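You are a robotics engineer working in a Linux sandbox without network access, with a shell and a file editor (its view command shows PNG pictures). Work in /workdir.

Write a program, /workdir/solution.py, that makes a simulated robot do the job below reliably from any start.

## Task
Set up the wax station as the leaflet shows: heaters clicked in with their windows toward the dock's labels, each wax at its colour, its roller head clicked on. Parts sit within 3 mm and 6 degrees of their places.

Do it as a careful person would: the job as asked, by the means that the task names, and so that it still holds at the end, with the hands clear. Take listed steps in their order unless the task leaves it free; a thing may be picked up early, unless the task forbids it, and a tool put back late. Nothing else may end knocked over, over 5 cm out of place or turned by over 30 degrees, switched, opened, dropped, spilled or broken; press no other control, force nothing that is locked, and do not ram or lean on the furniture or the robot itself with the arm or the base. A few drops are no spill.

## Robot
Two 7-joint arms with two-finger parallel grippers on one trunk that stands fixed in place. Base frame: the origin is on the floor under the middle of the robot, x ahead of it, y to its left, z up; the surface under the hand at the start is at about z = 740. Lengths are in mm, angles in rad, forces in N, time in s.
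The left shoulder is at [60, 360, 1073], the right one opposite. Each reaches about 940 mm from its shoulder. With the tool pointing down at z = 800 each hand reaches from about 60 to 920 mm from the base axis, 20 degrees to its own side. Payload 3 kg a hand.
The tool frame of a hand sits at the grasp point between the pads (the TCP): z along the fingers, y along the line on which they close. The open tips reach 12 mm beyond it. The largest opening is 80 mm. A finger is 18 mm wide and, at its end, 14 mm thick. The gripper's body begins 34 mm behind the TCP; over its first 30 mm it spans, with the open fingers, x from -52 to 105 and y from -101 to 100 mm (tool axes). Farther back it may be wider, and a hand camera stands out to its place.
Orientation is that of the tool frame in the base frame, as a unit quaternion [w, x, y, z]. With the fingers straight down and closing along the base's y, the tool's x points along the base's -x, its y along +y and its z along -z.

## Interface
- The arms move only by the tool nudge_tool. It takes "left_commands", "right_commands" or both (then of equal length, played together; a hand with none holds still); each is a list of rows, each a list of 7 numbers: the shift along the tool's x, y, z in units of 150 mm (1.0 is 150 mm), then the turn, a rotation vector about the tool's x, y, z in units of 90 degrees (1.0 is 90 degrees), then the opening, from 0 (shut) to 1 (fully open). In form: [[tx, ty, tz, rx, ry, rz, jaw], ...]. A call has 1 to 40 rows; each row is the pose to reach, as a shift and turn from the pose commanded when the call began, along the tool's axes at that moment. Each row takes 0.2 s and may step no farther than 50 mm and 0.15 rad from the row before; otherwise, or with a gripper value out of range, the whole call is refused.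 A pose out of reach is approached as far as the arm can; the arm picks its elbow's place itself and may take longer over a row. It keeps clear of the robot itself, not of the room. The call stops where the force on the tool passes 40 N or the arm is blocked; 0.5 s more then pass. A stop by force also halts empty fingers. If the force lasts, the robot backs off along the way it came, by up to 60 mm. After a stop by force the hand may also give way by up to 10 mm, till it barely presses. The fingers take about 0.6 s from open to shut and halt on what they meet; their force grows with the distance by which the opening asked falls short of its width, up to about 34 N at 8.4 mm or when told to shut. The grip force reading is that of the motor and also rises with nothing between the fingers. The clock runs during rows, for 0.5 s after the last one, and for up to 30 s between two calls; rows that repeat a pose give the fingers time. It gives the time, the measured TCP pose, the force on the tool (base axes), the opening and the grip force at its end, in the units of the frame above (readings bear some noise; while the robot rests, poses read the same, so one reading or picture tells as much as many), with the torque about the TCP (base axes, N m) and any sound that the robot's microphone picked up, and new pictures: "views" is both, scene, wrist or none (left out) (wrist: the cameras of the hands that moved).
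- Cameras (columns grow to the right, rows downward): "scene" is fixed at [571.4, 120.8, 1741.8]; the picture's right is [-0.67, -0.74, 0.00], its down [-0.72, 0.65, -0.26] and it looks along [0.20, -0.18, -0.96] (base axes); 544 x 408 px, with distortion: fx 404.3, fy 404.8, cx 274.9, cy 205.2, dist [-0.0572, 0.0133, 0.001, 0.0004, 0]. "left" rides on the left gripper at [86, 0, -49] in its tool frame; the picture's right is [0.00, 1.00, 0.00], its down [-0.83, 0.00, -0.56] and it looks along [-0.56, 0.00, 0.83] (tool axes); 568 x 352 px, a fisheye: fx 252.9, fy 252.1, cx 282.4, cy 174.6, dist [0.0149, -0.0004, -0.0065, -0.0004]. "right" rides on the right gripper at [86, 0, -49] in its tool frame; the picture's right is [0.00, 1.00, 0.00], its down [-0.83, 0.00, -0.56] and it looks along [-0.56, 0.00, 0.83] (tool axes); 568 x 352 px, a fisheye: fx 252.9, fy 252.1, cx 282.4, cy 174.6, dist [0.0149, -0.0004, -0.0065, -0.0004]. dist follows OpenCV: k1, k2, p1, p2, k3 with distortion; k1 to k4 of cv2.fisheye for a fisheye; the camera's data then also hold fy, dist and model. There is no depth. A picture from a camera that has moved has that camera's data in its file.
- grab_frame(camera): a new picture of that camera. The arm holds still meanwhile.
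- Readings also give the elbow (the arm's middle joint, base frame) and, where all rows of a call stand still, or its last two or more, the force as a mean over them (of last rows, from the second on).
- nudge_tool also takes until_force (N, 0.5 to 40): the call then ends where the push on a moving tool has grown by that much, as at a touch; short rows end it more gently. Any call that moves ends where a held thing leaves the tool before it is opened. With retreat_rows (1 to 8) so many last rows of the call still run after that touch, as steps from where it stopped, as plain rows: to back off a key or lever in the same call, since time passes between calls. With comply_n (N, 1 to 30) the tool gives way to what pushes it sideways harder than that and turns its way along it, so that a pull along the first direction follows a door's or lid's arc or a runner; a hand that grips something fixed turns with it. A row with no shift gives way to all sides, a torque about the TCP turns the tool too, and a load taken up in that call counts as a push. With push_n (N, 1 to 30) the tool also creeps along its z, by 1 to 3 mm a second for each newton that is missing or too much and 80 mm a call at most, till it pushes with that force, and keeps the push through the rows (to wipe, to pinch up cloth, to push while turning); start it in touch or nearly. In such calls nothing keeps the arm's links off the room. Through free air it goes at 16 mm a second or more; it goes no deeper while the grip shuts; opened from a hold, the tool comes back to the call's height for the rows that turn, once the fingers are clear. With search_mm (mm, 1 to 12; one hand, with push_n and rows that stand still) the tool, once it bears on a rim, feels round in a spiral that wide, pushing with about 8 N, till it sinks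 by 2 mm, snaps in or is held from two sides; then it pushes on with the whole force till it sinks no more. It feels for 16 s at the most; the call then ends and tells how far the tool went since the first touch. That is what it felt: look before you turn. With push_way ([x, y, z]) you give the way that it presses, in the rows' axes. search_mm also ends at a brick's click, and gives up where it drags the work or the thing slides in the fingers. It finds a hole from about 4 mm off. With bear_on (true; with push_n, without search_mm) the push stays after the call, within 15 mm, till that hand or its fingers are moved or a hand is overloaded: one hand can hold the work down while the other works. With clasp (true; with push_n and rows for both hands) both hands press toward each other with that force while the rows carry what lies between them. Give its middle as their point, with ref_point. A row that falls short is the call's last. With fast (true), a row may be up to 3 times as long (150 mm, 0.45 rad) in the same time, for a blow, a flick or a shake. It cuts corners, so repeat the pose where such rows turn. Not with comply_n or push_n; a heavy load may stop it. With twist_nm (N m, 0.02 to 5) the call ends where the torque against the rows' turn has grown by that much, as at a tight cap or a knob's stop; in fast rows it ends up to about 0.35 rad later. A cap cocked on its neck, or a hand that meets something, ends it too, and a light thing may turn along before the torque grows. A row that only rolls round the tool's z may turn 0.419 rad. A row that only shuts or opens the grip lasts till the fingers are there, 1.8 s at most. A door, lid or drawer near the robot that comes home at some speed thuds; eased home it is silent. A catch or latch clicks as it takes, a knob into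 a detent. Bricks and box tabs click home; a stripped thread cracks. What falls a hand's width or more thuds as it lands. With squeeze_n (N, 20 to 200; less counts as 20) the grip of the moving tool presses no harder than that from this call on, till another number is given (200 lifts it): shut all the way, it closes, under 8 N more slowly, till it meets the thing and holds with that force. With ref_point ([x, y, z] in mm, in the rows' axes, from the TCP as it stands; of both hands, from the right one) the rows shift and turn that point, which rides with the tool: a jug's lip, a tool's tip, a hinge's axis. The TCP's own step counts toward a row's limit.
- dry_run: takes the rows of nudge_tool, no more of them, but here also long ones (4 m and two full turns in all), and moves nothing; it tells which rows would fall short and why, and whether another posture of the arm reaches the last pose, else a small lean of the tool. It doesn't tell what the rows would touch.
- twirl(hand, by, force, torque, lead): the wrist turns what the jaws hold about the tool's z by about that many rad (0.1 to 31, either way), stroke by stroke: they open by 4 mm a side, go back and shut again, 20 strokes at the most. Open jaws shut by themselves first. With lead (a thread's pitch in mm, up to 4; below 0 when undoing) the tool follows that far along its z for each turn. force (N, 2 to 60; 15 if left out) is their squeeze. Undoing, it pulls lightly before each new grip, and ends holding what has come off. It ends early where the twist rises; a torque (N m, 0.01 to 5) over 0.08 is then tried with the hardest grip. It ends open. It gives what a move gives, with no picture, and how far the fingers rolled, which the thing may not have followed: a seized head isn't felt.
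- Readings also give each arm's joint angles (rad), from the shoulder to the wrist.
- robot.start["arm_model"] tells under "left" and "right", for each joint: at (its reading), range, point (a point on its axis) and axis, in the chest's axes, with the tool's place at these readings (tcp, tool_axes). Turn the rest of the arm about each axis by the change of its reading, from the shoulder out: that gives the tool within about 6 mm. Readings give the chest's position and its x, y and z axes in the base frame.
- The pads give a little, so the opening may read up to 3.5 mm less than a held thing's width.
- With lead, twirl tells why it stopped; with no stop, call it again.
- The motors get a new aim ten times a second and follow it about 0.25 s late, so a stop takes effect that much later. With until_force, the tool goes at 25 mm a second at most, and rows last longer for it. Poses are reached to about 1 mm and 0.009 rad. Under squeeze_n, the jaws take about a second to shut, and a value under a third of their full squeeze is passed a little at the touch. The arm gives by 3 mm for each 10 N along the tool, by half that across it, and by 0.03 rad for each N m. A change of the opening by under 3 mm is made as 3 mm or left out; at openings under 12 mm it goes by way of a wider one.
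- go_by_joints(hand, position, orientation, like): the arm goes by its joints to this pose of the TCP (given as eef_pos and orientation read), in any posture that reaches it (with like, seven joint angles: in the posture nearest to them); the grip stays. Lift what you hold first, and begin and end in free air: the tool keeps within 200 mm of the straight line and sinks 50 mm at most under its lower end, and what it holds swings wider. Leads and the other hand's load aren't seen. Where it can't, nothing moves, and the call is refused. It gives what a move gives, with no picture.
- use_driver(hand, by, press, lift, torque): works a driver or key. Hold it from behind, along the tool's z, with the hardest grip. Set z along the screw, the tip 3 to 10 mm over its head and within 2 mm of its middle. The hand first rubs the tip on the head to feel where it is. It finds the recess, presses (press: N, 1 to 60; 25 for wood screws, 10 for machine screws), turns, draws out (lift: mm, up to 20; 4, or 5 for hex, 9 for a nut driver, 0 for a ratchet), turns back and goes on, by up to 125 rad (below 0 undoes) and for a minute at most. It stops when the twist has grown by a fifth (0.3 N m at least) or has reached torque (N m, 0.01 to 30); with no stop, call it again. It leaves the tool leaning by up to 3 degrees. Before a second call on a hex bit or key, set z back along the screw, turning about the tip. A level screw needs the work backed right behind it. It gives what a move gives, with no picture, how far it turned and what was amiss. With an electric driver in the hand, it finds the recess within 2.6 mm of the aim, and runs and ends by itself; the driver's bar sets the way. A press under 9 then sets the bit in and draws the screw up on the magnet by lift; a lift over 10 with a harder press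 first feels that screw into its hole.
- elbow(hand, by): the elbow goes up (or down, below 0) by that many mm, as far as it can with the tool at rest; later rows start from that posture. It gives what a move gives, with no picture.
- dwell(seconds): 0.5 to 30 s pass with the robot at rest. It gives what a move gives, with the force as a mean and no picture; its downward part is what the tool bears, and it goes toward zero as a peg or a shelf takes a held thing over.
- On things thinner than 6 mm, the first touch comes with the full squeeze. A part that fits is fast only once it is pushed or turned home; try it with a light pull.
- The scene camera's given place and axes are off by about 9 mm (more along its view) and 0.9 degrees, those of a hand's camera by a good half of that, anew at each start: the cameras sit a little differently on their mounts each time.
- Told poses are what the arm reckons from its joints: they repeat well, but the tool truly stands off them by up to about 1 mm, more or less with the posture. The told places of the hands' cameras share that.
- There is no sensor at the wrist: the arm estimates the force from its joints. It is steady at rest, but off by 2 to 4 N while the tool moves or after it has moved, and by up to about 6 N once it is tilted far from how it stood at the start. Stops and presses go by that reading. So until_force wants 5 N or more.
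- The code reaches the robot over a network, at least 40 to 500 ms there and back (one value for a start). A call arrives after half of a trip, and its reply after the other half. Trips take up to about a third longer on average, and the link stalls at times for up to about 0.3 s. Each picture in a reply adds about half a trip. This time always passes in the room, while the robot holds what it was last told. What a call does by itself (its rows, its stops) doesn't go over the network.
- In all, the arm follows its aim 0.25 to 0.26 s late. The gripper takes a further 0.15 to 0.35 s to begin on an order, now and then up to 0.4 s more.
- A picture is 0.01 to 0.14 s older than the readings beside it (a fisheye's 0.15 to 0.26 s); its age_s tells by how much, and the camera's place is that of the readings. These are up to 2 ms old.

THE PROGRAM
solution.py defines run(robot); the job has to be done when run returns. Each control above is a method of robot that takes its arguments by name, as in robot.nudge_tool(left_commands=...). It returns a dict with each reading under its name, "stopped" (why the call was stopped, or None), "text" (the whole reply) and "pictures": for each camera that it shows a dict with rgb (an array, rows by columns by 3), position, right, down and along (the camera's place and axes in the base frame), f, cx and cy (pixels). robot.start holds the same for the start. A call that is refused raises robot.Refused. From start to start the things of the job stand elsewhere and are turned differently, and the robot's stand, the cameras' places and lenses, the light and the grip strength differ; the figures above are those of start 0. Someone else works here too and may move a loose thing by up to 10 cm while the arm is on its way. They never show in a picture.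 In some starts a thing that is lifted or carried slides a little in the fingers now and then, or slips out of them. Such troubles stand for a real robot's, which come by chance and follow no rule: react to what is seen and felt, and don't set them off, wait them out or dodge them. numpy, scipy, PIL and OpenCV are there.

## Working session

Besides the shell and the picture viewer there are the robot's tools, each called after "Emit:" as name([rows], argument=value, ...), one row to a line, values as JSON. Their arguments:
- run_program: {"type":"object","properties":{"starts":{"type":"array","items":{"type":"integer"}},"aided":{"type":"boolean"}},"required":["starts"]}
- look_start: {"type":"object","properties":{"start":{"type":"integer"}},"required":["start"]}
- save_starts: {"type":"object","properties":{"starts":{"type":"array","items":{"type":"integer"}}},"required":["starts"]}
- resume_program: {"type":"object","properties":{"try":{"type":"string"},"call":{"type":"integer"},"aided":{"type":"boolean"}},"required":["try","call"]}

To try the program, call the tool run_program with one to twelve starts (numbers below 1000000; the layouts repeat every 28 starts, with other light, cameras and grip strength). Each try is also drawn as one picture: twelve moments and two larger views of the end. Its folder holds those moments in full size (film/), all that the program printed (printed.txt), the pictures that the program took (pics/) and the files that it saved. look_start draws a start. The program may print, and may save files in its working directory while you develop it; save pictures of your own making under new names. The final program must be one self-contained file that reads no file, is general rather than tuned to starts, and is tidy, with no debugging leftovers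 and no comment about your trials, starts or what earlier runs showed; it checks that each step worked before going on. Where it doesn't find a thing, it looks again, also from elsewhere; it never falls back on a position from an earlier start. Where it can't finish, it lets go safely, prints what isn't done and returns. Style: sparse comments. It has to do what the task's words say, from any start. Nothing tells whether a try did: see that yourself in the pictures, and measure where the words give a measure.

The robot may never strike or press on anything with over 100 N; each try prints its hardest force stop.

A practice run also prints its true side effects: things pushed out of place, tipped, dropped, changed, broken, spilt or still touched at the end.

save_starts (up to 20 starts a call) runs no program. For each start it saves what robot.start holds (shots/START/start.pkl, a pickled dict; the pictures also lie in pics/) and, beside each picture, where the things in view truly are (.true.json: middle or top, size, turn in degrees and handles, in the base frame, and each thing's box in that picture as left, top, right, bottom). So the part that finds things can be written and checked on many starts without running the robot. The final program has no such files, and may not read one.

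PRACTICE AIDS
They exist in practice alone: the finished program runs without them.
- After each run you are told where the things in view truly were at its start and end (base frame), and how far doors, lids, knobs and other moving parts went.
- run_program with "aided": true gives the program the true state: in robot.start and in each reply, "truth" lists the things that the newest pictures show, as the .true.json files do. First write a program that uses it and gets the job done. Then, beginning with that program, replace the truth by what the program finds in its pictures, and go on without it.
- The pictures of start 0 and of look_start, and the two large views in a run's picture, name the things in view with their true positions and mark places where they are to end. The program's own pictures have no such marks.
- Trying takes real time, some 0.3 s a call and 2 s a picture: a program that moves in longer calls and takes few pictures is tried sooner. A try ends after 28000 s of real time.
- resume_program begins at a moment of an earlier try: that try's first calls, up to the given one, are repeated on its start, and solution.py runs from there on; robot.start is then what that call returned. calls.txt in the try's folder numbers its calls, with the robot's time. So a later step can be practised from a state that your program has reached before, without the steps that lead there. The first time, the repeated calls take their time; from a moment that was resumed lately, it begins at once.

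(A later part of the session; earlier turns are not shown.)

```bash
cd /workdir; cat dev/src/30_find.py
```

```text
# ---------------------------------------------------------------- finding shapes by their colours

UPRIGHT = [np.eye(3)]
ON_FACE, ON_BACK, ON_SIDE, ON_TOP = turn(X, 90), turn(X, -90), turn(Y, 90), turn(X, 180)
TOPPLED = {"heater": [ON_FACE, ON_BACK, ON_SIDE], "wax": [ON_FACE, ON_SIDE], "bottle": [ON_FACE],
           "head": [ON_FACE, turn(X, 118), ON_SIDE], "cover": [ON_FACE, ON_SIDE, ON_TOP]}


def free_masks(views, things):
    """For each view, the pixels that neither the hand, the dock's labels nor the known parts fill."""
    masks = [view.mask.copy() for view in views]
    for shape, T in things:
        boxes = [(shape.low - 1, shape.high + 1)]
        if shape is DOCK:
            boxes = [(mark.points.min(0) - 2, mark.points.max(0) + 2)
                     for mark in shape.marks if mark.colour != "shade"]
        for (view, mask), box in itertools.product(zip(views, masks), boxes):
            view.draw(mask, apply(T, box_corners(*box)), 0)
    return masks


def rivals(shape, things, T=None):
    """The things that look like the shape, and those that stand high enough to hide it at a pose."""
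    lowest = np.inf if T is None else apply(T, shape.corners)[:, 2].min()
    return [(other, place) for other, place in things
            if other is DOCK or other.colour == shape.colour
            or apply(place, other.corners)[:, 2].max() > lowest + 5]


def pixel_indices(view, points):
    pixels = np.clip(view.project(points).round(), 0, np.array(view.mask.shape[::-1]) - 1)
    return pixels[..., 1].astype(int), pixels[..., 0].astype(int)


def agreement(shape, poses, views, masks, count=None):
    """For each pose, the area whose colours bear the shape out, less the rest; and both together."""
    points, normals, colours = (column[:count] for column in shape.paint)
    points = points @ poses[:, :3, :3].transpose(0, 2, 1) + poses[:, None, :3, 3]
    normals = normals @ poses[:, :3, :3].transpose(0, 2, 1)
    if shape.kind == "cover":  # only its level faces catch the light
        normals = Z * (np.abs(normals[..., 2:]) > 0.55)
    score, area = np.zeros((2, len(poses)))
    for view, mask in zip(views, masks):
        toward = view.pose[:3, 3] - points.mean(1)
        weights = np.einsum("npi,ni->np", normals, toward / np.sum(toward ** 2, 1)[:, None])
        n, p = np.nonzero(weights > 0)
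        rows, columns = pixel_indices(view, points[n, p])
        weights = weights[n, p] * mask[rows, columns] * 300 / len(colours)
        score += np.bincount(n, weights * (2 * view.colours[rows, columns, colours[p]] - 1), len(poses))
        area += np.bincount(n, weights, len(poses))
    return score, area


def likely_spots(shape, levels, spots, views, masks, count):
    """The spots over which the views agree on the shape's colour at these heights."""
    around = np.array([turn(Z, 135 * k)[0] for k in range(len(levels))])
    points = spots[:, None] + np.outer(levels, Z) + 0.4 * shape.size.min() * around
    own, white = COLOURS.index(shape.colour), COLOURS.index("white")
    share = 0.5 if white in shape.paint[2] else 0.0
    total, seen = np.zeros((2, len(spots)))
    for view, mask in zip(views, masks):
        rows, columns = pixel_indices(view, points)
        like = np.maximum(view.colours[rows, columns, own], share * view.colours[rows, columns, white])
        total += np.mean(mask[rows, columns] * like, 1, dtype=float)
        seen += np.mean(mask[rows, columns], 1)
    merit = total / (seen + 0.5)
    best = np.argsort(-merit)[:count]
    return spots[best[merit[best] > 0.25]]


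def resting(shape, rotation, spot):
    """The pose of a shape that is turned so and rests with its middle over the spot."""
    height = np.max((shape.middle - shape.corners) @ rotation[2])
    return pose(rotation, spot + Z * height - rotation @ shape.middle)


def distinct(shape, poses, views, masks, count):
    """The best of the poses that are all unlike each other."""
    scores, found = agreement(shape, poses, views, masks, 400)[0], []
    for k in np.argsort(-scores):
        if len(found) == count or scores[k] < max(0.4 * scores.max(), 0):
            break
        if all(np.linalg.norm(apply(poses[k], shape.middle) - apply(T, shape.middle)) > 14
               or degrees_between(poses[k], T) > 30 for T in found):
            found.append(poses[k])
    return found


def climb(shape, T, views, masks):
    """Slides and turns a resting shape to where it explains more of the colours."""
    for step in (8, 8, 5, 3, 2):
        middle = apply(T, shape.middle)
        poses = np.array([pose(turn(Z, 2 * yaw), middle + (x, y, 0)) @ shifted(T, -middle)
                          for x, y, yaw in itertools.product((-step, 0, step), repeat=3)])
        T = poses[agreement(shape, poses, views, masks, 300)[0].argmax()]
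    return T


def tumble(shape, T, views, masks):
    """Like climb, for a shape that is free to rise and to lean."""
    random = np.random.default_rng(0)
    for step in (8, 8, 6, 6, 4, 4, 3, 2):
        middle = pose(at=apply(T, shape.middle))
        changes = random.normal(0, 0.5 * step, (80, 6)) * np.r_[1, 1, 1, np.radians([3, 3, 3])]
        poses = np.array([T, *(middle @ twist(change) @ inverse(middle) @ T for change in changes)])
        T = poses[agreement(shape, poses, views, masks, 300)[0].argmax()]
    return T


def best_of(shape, poses, improve, views, masks, count):
    """The poses that explain the most of the colours, once they are improved."""
    if not poses:
        return []
    poses = np.array(poses)
    scores = [agreement(shape, poses[k:k + 1000], views, masks, 90)[0] for k in range(0, len(poses), 1000)]
    poses = poses[np.argsort(-np.concatenate(scores))[:500]]
    poses = [improve(shape, T, views, masks) for T in distinct(shape, poses, views, masks, count + 2)]
    return distinct(shape, np.array(poses), views, masks, count) if poses else []


def resting_guesses(shape, postures, spots, views, masks, count):
    poses = []
    for posture in postures:
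        levels = np.full(4, 0.98) if shape.kind == "cover" else np.linspace(0.15, 0.95, 8)
        levels = levels * np.ptp(shape.corners @ posture[2])
        period = 180 if abs(posture[2, 2]) > 0.9 and shape.kind != "dock" else 360
        turned = [resting(shape, turn(Z, yaw) @ posture, 0) for yaw in range(0, period, 12)]
        poses += [shifted(T, spot) for spot in likely_spots(shape, levels, spots, views, masks, 160)
                  for T in turned]
    return best_of(shape, poses, climb, views, masks, count)


def leaning_guesses(shape, spots, views, masks, count):
    middles = (spots[:, None] + np.outer(np.arange(16, 170, 8), Z)).reshape(-1, 3)
    levels = np.linspace(-0.3, 0.3, 6) * shape.size.min()
    middles = likely_spots(shape, levels, middles, views, masks, 60)
    turns = Rotation.random(200 * len(middles) + 1, random_state=0).as_matrix()
    poses = [pose(R, middle - R @ shape.middle) for R, middle in zip(turns, np.repeat(middles, 200, 0))]
    return best_of(shape, poses, tumble, views, masks, count)


def nearest_views(shape, T, views, others, count):
    """The views that show the most of a shape."""
    points = apply(T, shape.paint[0][:60])
    merits = [np.mean(view.shows(view.project(points)) & ~hidden(view.pose[:3, 3], points, others))
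              / np.linalg.norm(view.pose[:3, 3] - T[:3, 3]) for view in views]
    return [views[k] for k in np.argsort(merits)[::-1][:count] if merits[k] > 0]


def flipped(shape, T, axis):
    """A pose turned half round about one of the shape's own axes."""
    return T @ pose(turn(axis, 180), shape.middle) @ pose(at=-shape.middle)


# A heater's dark openings: the face's normal, the axis of the flip that puts the opposite face
# in its place, and points in the opening, each with two on the wall beside it.
Opening = collections.namedtuple("Opening", "normal axis points")
OPENINGS = [Opening(Z, Y, [(x, y, 100) for y in range(-9, 10, 3) for x in (0, -27.5, 27.5)]
                    + [(x, y, 100) for x in range(-18, 19, 6) for y in (0, -15.3, 15.3)]),
            Opening(-Y, Z, [(x, -18, z) for z in range(46, 82, 5) for x in (0, -11, 11)])]


def opening_evidence(opening, T, views, others):
    """Above zero where the views show a heater's opening on the face where the pose has it."""
    evidence = 0.0
    for view, (sign, T) in itertools.product(views, ((1, T), (-1, flipped(HEATER, T, opening.axis)))):
        points = apply(T, opening.points)
        eye, pixels = view.pose[:3, 3], view.project(points)
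        toward = eye - points.mean(0)
        weight = T[:3, :3] @ opening.normal @ unit(toward) - 0.15
        seen = (view.shows(pixels) & ~hidden(eye, points, others)).reshape(-1, 3).all(1)
        if weight > 0 and seen.any():
            light = sample(view.smooth, pixels).mean(1).reshape(-1, 3)[seen] + 1
            darker = np.clip(1 - light[:, 0] / light[:, 1:].min(1), 0, 0.3)
            evidence += sign * weight * np.sum(darker - 0.12) * 300 / np.linalg.norm(toward)
    return evidence


def rim_evidence(T, views, others):
    """How plainly the views show a cover's bright rim at the end where the pose has its mouth."""
    if T[2, 2] > 0.7:
        return 0.01
    rim = np.array([(*(side * np.array(point)), 0, *(side * normal)) for side in (-1, 1) for point, normal in
                    [((x, 15), Y) for x in range(-18, 19, 6)] + [((27.5, y), X) for y in range(-8, 9, 4)]])
    if T[2, 2] < -0.7:
        points, inward = rim[:, :3], -rim[:, 3:]
    else:
        points, inward = rim[rim[:, 3:] @ T[2, :3] > 0.6, :3], Z[None]
    lines = apply(T, points[:, None] + np.arange(-7.0, 10)[:, None] * inward[:, None])
    ridges = [0.0]
    for view in nearest_views(COVER, T, views, others, 4):
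        pixels = view.project(lines)
        seen = view.shows(pixels).all(1) & ~hidden(view.pose[:3, 3], lines[:, 7], others)
        if seen.sum() > 2:
            light = sample(view.smooth, pixels[seen]).mean(2) + 1
            ridge = np.max(light[:, 4:-4] / np.maximum(light[:, :-8], light[:, 8:]), 1) - 1
            ridges.append(min(np.median(ridge), 0.3))
    return np.mean(ridges)


def is_upright(T):
    return T[2, 2] > 0.99


class Part:
    def __init__(self, shape, name):
        self.shape, self.name = shape, name
        self.pose, self.found, self.seated, self.home = None, False, False, False
        self.searches, self.evidence = 0, np.zeros(len(OPENINGS))

    def orient(self, views, others):
        """Flips a heater's pose where the views show its ends or its faces swapped."""
        for k, opening in enumerate(OPENINGS if self.shape is HEATER else []):
            self.evidence[k] += opening_evidence(opening, self.pose, views, others)
            if self.evidence[k] < 0:
                self.pose, self.evidence[k] = flipped(HEATER, self.pose, opening.axis), -self.evidence[k]


class Scene:
    """What is known of the things on the table."""

    def __init__(self, dock):
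        self.site = dock  # where the dock stood at first, which tells where the board is
        self.dock = dock
        self.parts = [Part(TRAY, "scrap tray"),
                      *(Part(WAX[colour], f"{wax} wax") for colour, wax in WAXES.items()),
                      Part(BOTTLE, "oil bottle"), *(Part(HEATER, "heater") for _ in WAXES),
                      *(Part(HEAD[colour], f"{colour} roller head") for colour in WAXES),
                      *(Part(COVER, "cover") for _ in WAXES)]

    def known(self, but=None):
        return [part for part in self.parts if part.found and part is not but]

    def things(self, but=None):
        return [(DOCK, self.dock)] + [(part.shape, part.pose) for part in self.known(but)]

    def move_dock(self, motion):
        def moved(T):
            return pose(turn(Z, heading(motion[:3, :3] @ T[:3, 0])), (*(motion @ T)[:2, 3], T[2, 3]))

        self.dock = moved(self.dock)
        for part in self.parts:
            if part.seated:
                part.pose = moved(part.pose)

    def dock_motion(self, views):
        """How the dock has moved with all that stands in it, and how well the views bear that out."""
        group = [(DOCK, self.dock)] + [(part.shape, part.pose) for part in self.known() if part.seated]
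        motions = np.array([self.dock @ pose(turn(Z, yaw), spot) @ inverse(self.dock)
                            for spot in grid((-120, -120), (121, 121), 10) for yaw in range(-32, 33, 8)])
        masks = free_masks(views, [])
        scores = sum(agreement(shape, motions @ T, views, masks, 80)[0] for shape, T in group)
        fits = []
        for motion in (np.eye(4), *motions[np.argsort(-scores)[:4]]):
            found = fit([(shape, motion @ T) for shape, T in group], views, motion @ self.dock,
                        (10, 10, 0.1, 0.02, 0.02, 5), (14, 10, 6, 4, 3, 2))
            fits.append((found.motion @ motion, found.support))
        return max(fits, key=lambda found: found[1])

    def floor(self):
        return [(BOARD.low, BOARD.high, self.site @ BOARD_AT),
                ((-900, -700, -60), (900, 500, BOARD.low[2]), self.site)]

    def backdrop(self):
        """The room behind the dock, where the leaflet stands."""
        return [((-450, WORKTOP[1, 1], 0), (450, 400, 300), self.site)]

    def ground(self, points):
        """The height of the dock, the board or the table under the points."""
        def over(shape, T):
            return np.all(np.abs(apply(inverse(T), points)[..., :2]) < shape.high[:2], -1)

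        return (self.site[2, 3] + DOCK_TOP * over(DOCK, self.dock)
                - BOARD.size[2] * ~over(BOARD, self.site @ BOARD_AT))

    def from_edge(self, points):
        """How far the points lie from the table's front edge."""
        return apply(inverse(self.site), points)[..., 1] - WORKTOP[0, 1]

    def spots(self, pitch):
        spots = apply(self.site, grid(*WORKTOP, pitch))
        spots[:, 2] = self.ground(spots)
        return spots

    def stands(self, T):
        return is_upright(T) and abs(T[2, 3] - self.ground(T[:3, 3])) < 9

    def refine(self, shape, T, views, others, sag=(3, 4, 4)):
        """Fits a loose shape to the views. Gives its pose and how well they bear it out."""
        views = nearest_views(shape, T, views, others, 5)
        if not views:
            return T, 0.0
        first = T
        for reaches in ((9, 6, 4), (3, 2, 2)):
            slack = (8, 8, *((0.5, 0.3, 0.3) if self.stands(T) else sag), 16)
            motion, support, *_ = fit([(shape, T)], views, pose(at=apply(T, shape.middle)), slack,
                                      reaches, others)
            T = motion @ T
            if self.stands(T):
                middle = apply(T, shape.middle)
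                T = pose(turn(Z, heading(T[:3, 0])), (*middle[:2], self.ground(middle)))
            if shape is COVER:
                other = flipped(COVER, T, X)
                if rim_evidence(other, views, others) > rim_evidence(T, views, others) + 0.03:
                    T = other
        if shape is BOTTLE:  # its outline doesn't tell how it is turned about its axis
            T = T @ pose(turn(Z, heading(T[:3, :2].T @ first[:3, 0])))
        if shape is COVER and T[2, 2] < -0.9:  # on its top it has next to no colour
            return T, support
        score, area = agreement(shape, T[None], views, free_masks(views, rivals(shape, others, T)))
        return T, support * np.clip(0.5 + 0.5 * score[0] / (area[0] + 0.01), 0, 1)

    def has_room(self, shape, T, others):
        """Tells whether a pose is neither sunk into the table nor inside the dock or a heater."""
        middle = apply(T, shape.middle)
        return (apply(T, shape.corners)[:, 2].min() > self.site[2, 3] + BOARD.low[2] - 8
                and all(other.outside(apply(inverse(place), middle)) > -4
                        for other, place in others if other in (DOCK, HEATER)))

    def guesses(self, shape, views, others):
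        """Rounds of poses to try, each with its odds and how far it may be off in height and lean."""
        masks, spots = free_masks(views, others), self.spots(5)
        for other, T in others:
            spots = spots[other.outside(apply(inverse(T), spots + Z * 12)) > 5]
        yield 1.0, (3, 4, 4), resting_guesses(shape, UPRIGHT, spots, views, masks, 4)
        if shape is not TRAY:
            yield 0.85, (3, 4, 4), resting_guesses(shape, TOPPLED[shape.kind], spots, views, masks, 4)
            masks = free_masks(views, rivals(shape, others))
            yield 0.75, (8, 12, 12), leaning_guesses(shape, self.spots(10), views, masks, 8)

    def search(self, shape, views, others):
        """The pose of a shape anywhere among the others, and how sure it is."""
        best = None, 0.0
        for odds, sag, guesses in self.guesses(shape, views, others):
            for guess in guesses:
                T, sureness = self.refine(shape, guess, views, others, sag)
                if shape is COVER and not is_upright(T):
                    sureness *= np.clip(0.5 + 5 * rim_evidence(T, views, others), 0.5, 1)
                if sureness * odds > best[1] and self.has_room(shape, T, others):
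                    best = T, sureness * odds
            if best[1] > 0.55:
                break
        T, sureness = best
        if T is not None and shape is BOTTLE and is_upright(T):
            T = pose(self.dock[:3, :3], T[:3, 3])
        return T, sureness


def rough_dock(views):
    spots = grid((450, -500), (1100, 500), 8) + Z * 748
    found = resting_guesses(DOCK, UPRIGHT, spots, views, free_masks(views, []), 2)
    fits = [(fit([(DOCK, T)], views, T, (20, 20, 5, 1, 1, 10), (20, 14, 10, 6, 4, 3)), T) for T in found]
    fits = [(support, motion @ T) for (motion, support, *_), T in fits if support > 0.4]
    return max(fits, key=lambda found: found[0])[1] if fits else None
```

```bash
cd /workdir; cat dev/src/40_arm.py dev/src/50_plan.py
```

```text
# ---------------------------------------------------------------- arms

DOWN = np.diag([-1.0, 1.0, -1.0])
OPEN = 80.0
EASY_JOINTS = [-0.1, 0.1, 0.0, 2.0, 0.0, 1.0, -2.1]


class Setback(Exception):
    """A step didn't go as it should."""


class Slip(Setback):
    """The held part has left the fingers."""


def attitude(azimuth, tilt, spin):
    """Tool axes with the fingers tilted from straight down toward the azimuth."""
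    return turn(Z, azimuth) @ turn(Y, -tilt) @ turn(Z, spin - azimuth) @ DOWN


def spin_of(T):
    return heading((T[..., 1, 1] - T[..., 0, 0], -T[..., 0, 1] - T[..., 1, 0]))


def at_height(T, z):
    return shifted(T, Z * (z - T[2, 3]))


class Arm:
    def __init__(self, robot, name):
        self.robot, self.name, self.camera = robot, name, Camera()
        self.side = 1 if name == "left" else -1
        self.shoulder = np.array([60.0, 360.0 * self.side, 1073.0])
        self.rest = pose(attitude(0, 0, -120 * self.side), (620, 460 * self.side, 1050))
        self.load, self.held = None, None  # the part in the fingers, and its pose in the tool frame
        self.clicked = False
        self.take(robot.start)
        self.jaw = min(self.opening, OPEN)

    def take(self, reply):
        w, x, y, z = reply[self.name + "_orientation"]
        self.tool = pose(Rotation.from_quat([x, y, z, w]).as_matrix(), reply[self.name + "_eef_pos"])
        self.opening = reply[self.name + "_opening"]
        self.joints = reply[self.name + "_joint angles"]
        heard = str(reply.get("heard"))
        self.clicked = (self.clicked or "snap" in heard) and "pop" not in heard
        self.force = np.linalg.norm(reply[self.name + "_contact_force"])
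        self.stopped = reply.get("stopped")

    def coordinates(self, T):
        """Position, swing of the fingers from straight down, and spin within the wrist's range."""
        swing = unit(np.cross(-Z, T[:3, 2])) * np.arccos(np.clip(-T[2, 2], -1, 1))
        middle = heading(T[:3, 3] - 207 * T[:3, 2] - self.shoulder) - 45 * self.side
        return np.r_[T[:3, 3], swing, np.radians(middle + wrapped(spin_of(T) - middle))]

    def between(self, start, end, step, angle=0.13):
        a, b = self.coordinates(start), self.coordinates(end)
        d = b - a
        count = int(max(np.linalg.norm(d[:3]) / step, np.linalg.norm(d[3:]) / angle)) + 1
        c = a + d * np.linspace(0, 1, count + 1)[1:, None]
        axes = Rotation.from_rotvec(c[:, 3:6]) * Rotation.from_rotvec(c[:, 6:] * Z)
        return [pose(R @ DOWN, at) for R, at in zip(axes.as_matrix(), c[:, :3])]

    def path(self, stops, step, angle=0.13):
        return [T for a, b in zip([self.tool, *stops], stops) for T in self.between(a, b, step, angle)]

    def rows(self, path):
        rows, last = [], np.zeros(3)
        for T in path:
            shift, swing = np.split(untwist(inverse(self.tool) @ T), 2)
            last = min(swing, swing - 2 * np.pi * unit(swing), key=lambda v: np.linalg.norm(v - last))
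            rows.append([*(shift / 150).tolist(), *(last / (np.pi / 2)).tolist(), float(self.jaw / OPEN)])
        return rows

    def reaches(self, stops):
        for step in range(100, 1000, 100):
            path = self.path(stops, step, step / 200)
            if len(path) <= 40:
                break
        try:
            reply = self.robot.dry_run(**{self.name + "_commands": self.rows(path)})
        except self.robot.Refused:
            return False
        return "every row is in reach" in reply

    def send(self, path, **options):
        rows = {self.name + "_commands": self.rows(path)}
        opening = self.opening
        try:
            reply = self.robot.nudge_tool(**rows, views="none", **options)
        except self.robot.Refused as refusal:
            raise Setback(f"a move was refused: {refusal}") from None
        self.take(reply)
        log('   ',self.name[0],len(path),options,'jaw %.0f'%self.jaw,'->',self.tool[:3,3],'off',self.tool[:3,3]-path[-1][:3,3],'%.1f'%self.off(path[-1])[1],'F',np.array(reply[self.name+'_contact_force']),'op',self.opening,'q',np.array(self.joints),reply['clock'],self.stopped or '',reply.get('heard') or '',level=1)  #DBG
        if self.load and ("left the tool" in str(self.stopped) or self.opening < opening - 6):
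            part, self.load = self.load, None
            part.pose, part.found = self.tool @ self.held, False
            raise Slip(f"the {part.name} slipped out")

    def move(self, *stops, step=40, **options):
        """Goes through the stops. Tells whether nothing ended the move early."""
        stops = list(stops)
        while stops:
            path = []
            while stops:
                leg = self.between(path[-1] if path else self.tool, stops[0], step)
                for T in leg:
                    if len(path) == 40 or degrees_between(self.tool, T) > 150:
                        break
                    path.append(T)
                else:
                    stops.pop(0)
                    continue
                break
            self.send(path, **options)
            if self.stopped:
                return False
        return True

    def off(self, T):
        return np.linalg.norm(T[:3, 3] - self.tool[:3, 3]), degrees_between(T, self.tool)

    def go(self, *stops, within=3.0, step=40):
        """Moves through free air and makes sure of arriving."""
        goal = stops[-1]
        for _ in range(4):
            if not self.move(*stops, step=step):
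                raise Setback(f"the {self.name} arm was stopped: {self.stopped}")
            far, turned = self.off(goal)
            if far < within and turned < max(within / 2, 0.45):
                return
            if self.force > 15:
                raise Setback(f"the {self.name} hand met something")
            stops = [goal]
        if far > 6 or turned > 4:
            raise Setback(f"the {self.name} arm fell short by {far:.0f} mm")

    def is_wound_up(self):
        """Passing over the shoulder can leave its joints half a turn off, close to their ends."""
        return max(abs(self.joints[0]), abs(self.joints[2])) > 1.6

    def unwind(self):
        x, y, z, w = Rotation.from_matrix(self.rest[:3, :3]).as_quat().tolist()
        with contextlib.suppress(self.robot.Refused):
            self.take(self.robot.go_by_joints(hand=self.name, position=self.rest[:3, 3].tolist(),
                                              orientation=[w, x, y, z], like=EASY_JOINTS))
        log('  unwound',self.name,np.array(self.joints),self.stopped or '')  #DBG

    def set_jaw(self, opening, **options):
        self.jaw = min(opening, OPEN)
        self.send([self.tool] * 3, **options)

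    def lower(self, T, force=8, step=5):
        """Goes down to a pose gently. Tells whether it got there without touching anything."""
        return self.move(T, step=step, until_force=force)

    def sink(self, T, within=3.0):
        """Goes down into room that should be free, ready to stop at a touch."""
        if not self.lower(T, 12, step=25):
            raise Setback(f"the {self.name} hand met something on its way down")
        if self.off(T)[0] > within:
            self.go(T, within=within)

    def push(self, *forces):
        """Pushes straight down with one force after the other."""
        for force in forces:
            self.send([self.tool] * 8, push_n=force, push_way=(-self.tool[2, :3]).tolist(), comply_n=3)

    def push_home(self):
        """Pushes down firmly for as long as the work gives way. Gives the height that it came to."""
        self.push(18)
        for _ in range(10):
            before = self.tool[2, 3]
            self.push(30)
            if self.tool[2, 3] > before - 1.5:
                break
        height = self.tool[2, 3]
        self.push(3)
        return height

    def carrying(self, T):
        """The tool pose that puts the held part at a pose."""
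        return T @ inverse(self.held)

    def let_go(self, by):
        self.load = None
        self.set_jaw(self.opening + by)

    def rise(self, by):
        self.go(shifted(self.tool, Z * by), step=20)

    def look(self):
        picture = self.robot.grab_frame(camera=self.name)["pictures"][self.name]
        return View(picture, self.camera, self.opening)


# ---------------------------------------------------------------- room for the hand

# The hand behind its fingers, in the tool frame: palm, body, plug, camera, bracket and flange.
HAND = [((-22, -102, -45), (22, 102, -34)), ((-32, -102, -100), (32, 102, -45)),
        ((-52, -15, -84), (-31, 15, -45)), ((72, -13, -85), (105, 13, -48)),
        ((28, -13, -95), (78, 13, -70)), ((-55, -55, -265), (55, 55, -100))]
UPPER_ARM, FOREARM = 326.6, 392.8
WRIST = np.array([((-80.0, -80.0, -62.0), (80.0, 80.0, 62.0))])
FINGER = [((-9, 0, -5), (9, 14, 12)), ((-9, 0, -13), (9, 18, -5)), ((-10, 3, -34), (10, 27, -13))]


def hand_boxes(opening):
    fingers = np.array(FINGER, float) + Y * opening / 2
    return np.concatenate([HAND, fingers, np.sort(fingers * (1, -1, 1), axis=1)])


class Obstacles:
    """Boxes, each (low corner, high corner, pose)."""

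    def __init__(self, boxes):
        self.middles = np.array([apply(T, np.add(low, high) / 2) for low, high, T in boxes])
        self.halves = np.array([np.subtract(high, low) / 2 for low, high, T in boxes])
        self.axes = np.array([T[:3, :3] for _, _, T in boxes])

    def clearance(self, boxes, poses, enough=15.0):
        """For each pose, the least gap between the boxes (in its frame) and these obstacles."""
        halves, turns = (boxes[:, 1] - boxes[:, 0]) / 2, poses[:, :3, :3]
        middles = boxes.mean(1) @ turns.transpose(0, 2, 1) + poses[:, None, :3, 3]
        spread = halves @ np.abs(turns).transpose(0, 2, 1)
        least = np.full(len(poses), enough)
        for middle, half, axes in zip(self.middles, self.halves, self.axes):
            near = np.abs(middles - middle) < spread + np.abs(axes) @ half + enough
            n, k = np.nonzero(near.all(2))
            if not len(n):
                continue
            own = turns[n].transpose(0, 2, 1)
            crossed = np.cross(own[:, :, None], axes.T).reshape(-1, 9, 3)
            crossed[np.linalg.norm(crossed, axis=2) < 1e-3] = Z
            ways = np.concatenate([own, np.broadcast_to(axes.T, own.shape), unit(crossed)], 1)
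            gaps = (np.abs(ways @ (middles[n, k] - middle)[..., None])
                    - np.abs(ways @ turns[n]) @ halves[k, :, None] - np.abs(ways @ axes) @ half[:, None])
            np.minimum.at(least, n, gaps[..., 0].max(1))
        return least


def boxes_of(things):
    return [(shape.low, shape.high, T) for shape, T in things]


def wrists(arm, tools):
    """Where the wrist joint is for each tool pose, taken to lie on the shoulder's side."""
    fingers = tools[:, :3, 2]
    flange = tools[:, :3, 3] - 207 * fingers
    back = arm.shoulder - flange
    return flange + 88 * unit(back - fingers * np.sum(back * fingers, 1)[:, None])


def arm_clearance(arm, obstacles, boxes, tools, enough=15.0):
    """For each tool pose, how far the boxes and the wrist joint stay from the obstacles."""
    joints = np.tile(np.eye(4), (len(tools), 1, 1))
    joints[:, :3, 3] = wrists(arm, tools)
    return np.minimum(obstacles.clearance(boxes, tools, enough), obstacles.clearance(WRIST, joints, enough))


def awkwardness(arm, tools):
    """A cost for each tool pose, infinite where it is out of the arm's reach."""
    fingers = tools[:, :3, 2]
    tilt = np.degrees(np.arccos(np.clip(-fingers[:, 2], -1, 1)))
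    wrist = wrists(arm, tools) - arm.shoulder
    roll = np.abs(wrapped(spin_of(tools) - heading(wrist.T) + 45 * arm.side))
    inward = -np.sum(fingers[:, :2] * unit(wrist[:, :2]), 1)
    length = np.linalg.norm(wrist, axis=1)
    # The forearm dips from a raised elbow, and the wrist bends up from it only a little.
    dip = (np.arccos(np.minimum((FOREARM ** 2 + length ** 2 - UPPER_ARM ** 2) / (2 * FOREARM * length), 1))
           - np.arcsin(wrist[:, 2] / length) + np.radians(12))
    bend = np.degrees(np.arcsin(np.cos(dip) * fingers[:, 2] - np.sin(dip) * inward))
    cost = (np.maximum(length - 680, 0) / 10 + np.maximum(tilt - 45, 0) / 6 + np.maximum(bend - 10, 0) / 6
            + np.maximum(roll - 125, 0) / 10 + 3 * np.maximum(inward, 0))
    return np.where((length < 713) & (length > 300) & (tilt < 71) & (bend < 24) & (roll < 160), cost, np.inf)


# ---------------------------------------------------------------- choosing grasps

def hold(tilt, height):
    """A tool pose in a part's frame, closing along its width with the camera at its back."""
    return pose(turn(X, tilt) @ np.c_[Y, X, -Z], Z * height)


def width_in(shape, grasp):
    """How wide the shape is between the pads."""
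    lowest = min(grasp[2, 3] - 13, shape.high[2] - 1)
    return np.ptp(np.vstack([solid.corners for solid in shape.solids
                             if solid.corners[:, 2].max() > lowest]) @ grasp[:3, 1])


def look_alikes(shape, count=24):
    count = {"heater": 1, "bottle": count}.get(shape.kind, 2)
    return np.array([pose(turn(Z, 360 * k / count)) for k in range(count)])


def opening_for(shape, grasp, skew=0):
    skew = np.radians(abs(skew))
    return width_in(shape, grasp) / np.cos(skew) + 18 * np.tan(skew) + 12


def skewed(tool, degrees):
    return pose(turn(Z, degrees) @ tool[:3, :3], tool[:3, 3])


def clears(shape, grasp):
    own = Obstacles([(s.corners.min(0), s.corners.max(0), np.eye(4)) for s in shape.solids])
    return own.clearance(np.array(HAND, float), grasp[None])[0] > 2


# The heights at which each kind is held for seating, and for shifting it about; the best first.
SEATING_HEIGHTS = {"heater": [86.0, 103.0], "wax": [90.0], "head": [17.5], "cover": [47.0],
                   "bottle": [80.0, 110.0]}
SHIFTING_HEIGHTS = {"heater": [72, 88, 50], "wax": [80, 96, 55], "head": [11], "cover": [38, 15],
                    "bottle": [70, 45, 102]}


def shifting_grasps(shape):
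    """Grasps from all round a shape, each with a cost."""
    quarters = {"heater": 4, "bottle": 1}.get(shape.kind, 2)
    axes = [(k / 2, pose(turn(Z, 90 * quarter), Z * height)) for quarter in range(quarters)
            for k, height in enumerate(SHIFTING_HEIGHTS[shape.kind])]
    axes += [(6, pose(turn(Y, angle), shape.middle)) for angle in (-90, 90)]
    grasps = [(cost, axis @ hold(tilt, 0) @ pose(at=-9 * Z))
              for cost, axis in axes for tilt in range(-175, 180, 10)]
    # Shallow grasps, by the edge, are for tight corners.
    grasps += [(cost + 6, grasp @ pose(at=-12 * Z)) for cost, grasp in grasps
               if shape.outside(grasp[:3, 3] - 12 * grasp[:3, 2]) < -2]
    return [(cost, grasp) for cost, grasp in grasps
            if opening_for(shape, grasp) <= OPEN and clears(shape, grasp)]


class Move(collections.namedtuple("Move", "cost arm start grasp end seats skew", defaults=[0])):
    """One arm takes a part from start to end, which is its seat or a free spot."""

    def grip(self, T):
        """The tool pose for taking the part at a pose."""
        return skewed(T @ self.grasp, self.skew)

    def resembles(self, other):
        return self.arm is other.arm and self.seats == other.seats and all(
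            np.linalg.norm(A[:3, 3] - B[:3, 3]) < 15 and degrees_between(A, B) < 7
            for A, B in ((self.grip(self.start), other.grip(other.start)),
                         (self.end @ self.grasp, other.end @ other.grasp)))


class Planner:
    """Finds ways to bring one part to its seat, if need be by way of free spots on the table."""

    def __init__(self, scene, arms, part):
        self.scene, self.arms, self.part, self.shape = scene, arms, part, part.shape
        self.loose = [p for p in scene.known(part) if not p.seated and p.shape is not TRAY]
        self.things = self.obstacles(scene.known(part))
        self.fixed = self.obstacles([p for p in scene.known(part) if p not in self.loose])
        self.floor = Obstacles(scene.floor())
        self.starts = part.pose @ look_alikes(self.shape)

    def obstacles(self, parts):
        things = [(DOCK, self.scene.dock)] + [(p.shape, p.pose) for p in parts]
        return Obstacles(boxes_of(things) + self.scene.backdrop())

    def costs(self, arm, poses, grasp, things=None, gape=12):
        """The cost of having the hand on the part at each of its poses."""
        tools = (poses @ grasp).reshape(-1, 4, 4)
        costs = np.full(len(tools), np.inf)
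        slant = np.abs(tools[:, 2, 1])
        open_ = np.flatnonzero((slant < 0.62) & (tools[:, 2, 2] < -0.3))
        costs[open_] = awkwardness(arm, tools[open_]) + (tools[open_, 2, 0] < -0.1) + 12 * slant[open_]
        boxes = hand_boxes(width_in(self.shape, grasp) + gape)
        for obstacles, least, weight in ((self.floor, 1.4, 0.0), (things or self.things, 2.5, 0.3)):
            open_ = np.flatnonzero(np.isfinite(costs))
            gaps = arm_clearance(arm, obstacles, boxes, tools[open_])
            costs[open_] += np.where(gaps > least, weight * (15 - gaps), np.inf)
        return costs.reshape(poses.shape[:-2])

    def turning(self, start, ends):
        """A cost for turning the bottle, whose label should stay to the front."""
        turned = np.degrees(np.arctan2(ends[..., 1, 0], ends[..., 0, 0])) - heading(start[:3, 0])
        return np.abs(wrapped(turned, 180)) / 2 * (self.shape is BOTTLE and is_upright(start))

    def seatings(self, seat):
        """The grasps with which an arm can seat the part."""
        ends, heights = seat @ look_alikes(self.shape), SEATING_HEIGHTS[self.shape.kind]
        raised = np.array([shifted(end, Z * 110) for end in ends])
        for rank, height in enumerate(heights):
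            # The highest grip is made to fit between the neighbours.
            snug = rank == len(heights) - 1 and self.shape is not BOTTLE
            things = self.obstacles(self.loose if snug else self.scene.known(self.part))
            for arm, tilt in itertools.product(self.arms, range(30, 60, 5)):
                grasp = hold(tilt, height)
                costs = self.costs(arm, ends, grasp, things, 6) + awkwardness(arm, raised @ grasp)
                if np.isfinite(costs.min()) and clears(self.shape, grasp):
                    yield costs.min() + abs(tilt - 40) / 10 + 2 * rank, arm, grasp, ends[costs.argmin()]

    def direct(self, seat):
        moves = [Move(cost + more + self.turning(start, end), arm, start, grasp, end, True)
                 for cost, arm, grasp, end in self.seatings(seat)
                 for more, start in zip(self.costs(arm, self.starts, grasp), self.starts)]
        return sorted((m for m in moves if np.isfinite(m.cost)), key=lambda m: m.cost)

    def places(self):
        """Poses in which the part could be put down, a row of look-alikes for each, and their costs."""
        spots = self.scene.spots(15)
        local = apply(inverse(self.scene.site), spots)[:, :2]
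        spots = spots[np.all((local > WORKTOP[0] + 50) & (local < (470, -60)), 1)]
        room = np.min([np.linalg.norm(np.maximum(np.abs(apply(inverse(T), spots) - shape.middle)
                                                 - shape.size / 2, 0)[:, :2], axis=1) - shape.size[2] / 3
                       for shape, T in self.scene.things(self.part)], axis=0)
        room = np.minimum(room, self.scene.from_edge(spots) - 80)
        chosen = []
        for spot in spots[np.argsort(-room)]:
            if all(np.linalg.norm(spot - other) > 55 for other in chosen):
                chosen.append(spot)
        lying = [] if is_upright(self.part.pose) else [p for p in TOPPLED[self.shape.kind] if p is not ON_TOP]
        period = 360 // len(look_alikes(self.shape, 2))
        poses = np.array([resting(self.shape, self.scene.site[:3, :3] @ turn(Z, yaw) @ posture, spot)
                          for postures, count, yaws in ((UPRIGHT, 36, range(0, period, 20)),
                                                        (lying, 18, range(0, 360, 30)))
                          for spot in chosen[:count] for posture in postures for yaw in yaws])
        gaps = self.things.clearance(self.shape.box, poses, 30.0)
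        around = box_corners(self.shape.low - 10, self.shape.high + 10)
        under = self.scene.ground(around @ poses[:, :3, :3].transpose(0, 2, 1) + poses[:, None, :3, 3])
        good = (gaps > 12) & (np.ptp(under, axis=1) == 0)
        faint = (under[:, 0] < self.scene.site[2, 3]) * (self.shape is COVER)  # off the dark board
        middles = poses[:, :3, :3] @ self.shape.middle + poses[:, :3, 3]
        brink = np.maximum(150 - self.scene.from_edge(middles), 0)
        costs = (30 - gaps) / 10 + 20 * faint + (brink / 35) ** 2
        return poses[good, None] @ look_alikes(self.shape, 4), costs[good]

    def holds(self):
        """Each arm with each grasp, and the cost of having that at each of the places."""
        return [(cost, arm, grasp, self.costs(arm, self.places[0], grasp) + self.places[1][:, None] / 2)
                for cost, grasp in shifting_grasps(self.shape) for arm in self.arms]

    def remaining(self, seat):
        """For each place, the cost of getting from there to the seat."""
        places = self.places[0]
        left = np.full(len(places), np.inf)
        for cost, arm, grasp, _ in self.seatings(seat):
            left = np.minimum(left, cost + self.costs(arm, places, grasp).min(1))
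        extra = np.array([[cost + 8] for cost, *_ in self.holds])
        table = np.array([costs.min(1) for *_, costs in self.holds])
        for _ in range(3):
            left = np.minimum(left, np.min(table + extra + np.min(table + left, 1, keepdims=True), 0))
        return left

    def picks(self, arm, grasp, things):
        """The ways to get the part into a grasp. A fallen one may be gripped askew, which turns it."""
        for skew in (0,) if is_upright(self.part.pose) else (0, -15, 15):
            gape = opening_for(self.shape, grasp, skew) - width_in(self.shape, grasp)
            starts = np.array([skewed(start @ grasp, skew) @ inverse(grasp) for start in self.starts])
            costs = self.costs(arm, starts, grasp, things, gape)
            start = self.starts[costs.argmin()]
            if (np.isfinite(costs.min()) and opening_for(self.shape, grasp, skew) <= OPEN
                    and clears(self.shape, inverse(start) @ skewed(start @ grasp, skew))):
                yield costs.min() + abs(skew) / 1.5, start, skew

    def toward(self, left, things=None):
        """For each way to take the part, the move to the place that leaves the least to do."""
        places, moves = self.places[0], []
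        left = left + np.linalg.norm(places[:, 0, :3, 3] - self.part.pose[:3, 3], axis=1) / 200
        for cost, arm, grasp, costs in self.holds:
            for more, start, skew in self.picks(arm, grasp, things):
                total = cost + more + costs + left[:, None] + self.turning(start, places)
                end = places.reshape(-1, 4, 4)[total.argmin()]
                moves.append(Move(total.min(), arm, start, grasp, end, False, skew))
        return sorted((m for m in moves if np.isfinite(m.cost)), key=lambda m: m.cost)

    def by_spot(self, seat):
        return self.toward(self.remaining(seat))

    def aside(self, blocked):
        """Moves that only take the part well out of the way of another move."""
        places, tool = self.places[0][:, 0], blocked.grip(blocked.start)
        joint = pose(at=wrists(blocked.arm, tool[None])[0])
        hand = Obstacles([(*WRIST[0], joint), *((low, high, tool) for low, high in hand_boxes(OPEN))])
        gaps = hand.clearance(self.shape.box, places, 60.0)
        return self.toward(np.where(gaps > 55, 10 * (1 - places[:, 2, 2]), np.inf))

    def blockers(self, seat):
        """The loose things that keep the hand from the part, each with the move that it blocks."""
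        alone = [(p, Obstacles(boxes_of([(p.shape, p.pose)]))) for p in self.loose]
        ways = []
        for move in self.toward(self.remaining(seat), self.fixed)[:60]:
            tool = move.grip(move.start)
            boxes = hand_boxes(opening_for(self.shape, move.grasp, move.skew))
            ways.append([(p, move) for p, thing in alone
                         if arm_clearance(move.arm, thing, boxes, tool[None])[0] <= 2.5])
        found = {}
        for part, move in itertools.chain(*sorted(ways, key=len)):
            found.setdefault(part, move)
        return list(found.items())[:3]

    def shoves(self, length=45.0):
        """Strokes of the shut fingers that push the part toward more room: cost, arm, start, end."""
        T, box, fingers = self.part.pose, self.shape.box, hand_boxes(0)
        corners, middle = apply(T, self.shape.corners), apply(T, self.shape.middle)
        itself, strokes = Obstacles(boxes_of([(self.shape, T)])), []
        hands = np.array([pose(attitude(azimuth, tilt, spin)) for tilt in (5, 25, 45)
                          for azimuth in range(0, 360, 45) for spin in range(0, 360, 45)])
        for way in (turn(Z, degrees) @ X for degrees in range(0, 360, 30)):
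            track = np.array([shifted(T, way * length * share) for share in (0, 0.2, 0.5, 1)])
            gaps = self.fixed.clearance(box, track, 40.0)
            goal = apply(inverse(self.scene.site), middle + way * length)[:2]
            if gaps[1:].min() < min(gaps[0] - 1, 5) or np.any(np.abs(goal - (45, -50)) > (430, 150)):
                continue
            merit = gaps[-1] / 3 + self.things.clearance(box, track[-1:], 30.0)[0] / 6 - goal[1] / 30
            behind = middle - way * (np.max((middle - corners) @ way) + 22)
            for arm, z in itertools.product(self.arms, (corners[:, 2].min() + 22, corners[:, 2].max() + 2)):
                starts, ends = (pose(at=(*(behind + way * gone)[:2], z)) @ hands for gone in (0, length + 10))
                room = np.min([arm_clearance(arm, things, fingers, tools) for things, tools in (
                    (itself, starts), (self.floor, starts), (self.things, starts), (self.fixed, ends),
                    (self.fixed, (starts + ends) / 2), (self.floor, ends))], 0)
                costs = awkwardness(arm, starts) + awkwardness(arm, ends)
                costs += np.where(room > 3, -room / 3, np.inf)
                strokes.append((costs.min() - merit, arm, starts[costs.argmin()], ends[costs.argmin()]))
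        return sorted((stroke for stroke in strokes if np.isfinite(stroke[0])), key=lambda stroke: stroke[0])
```

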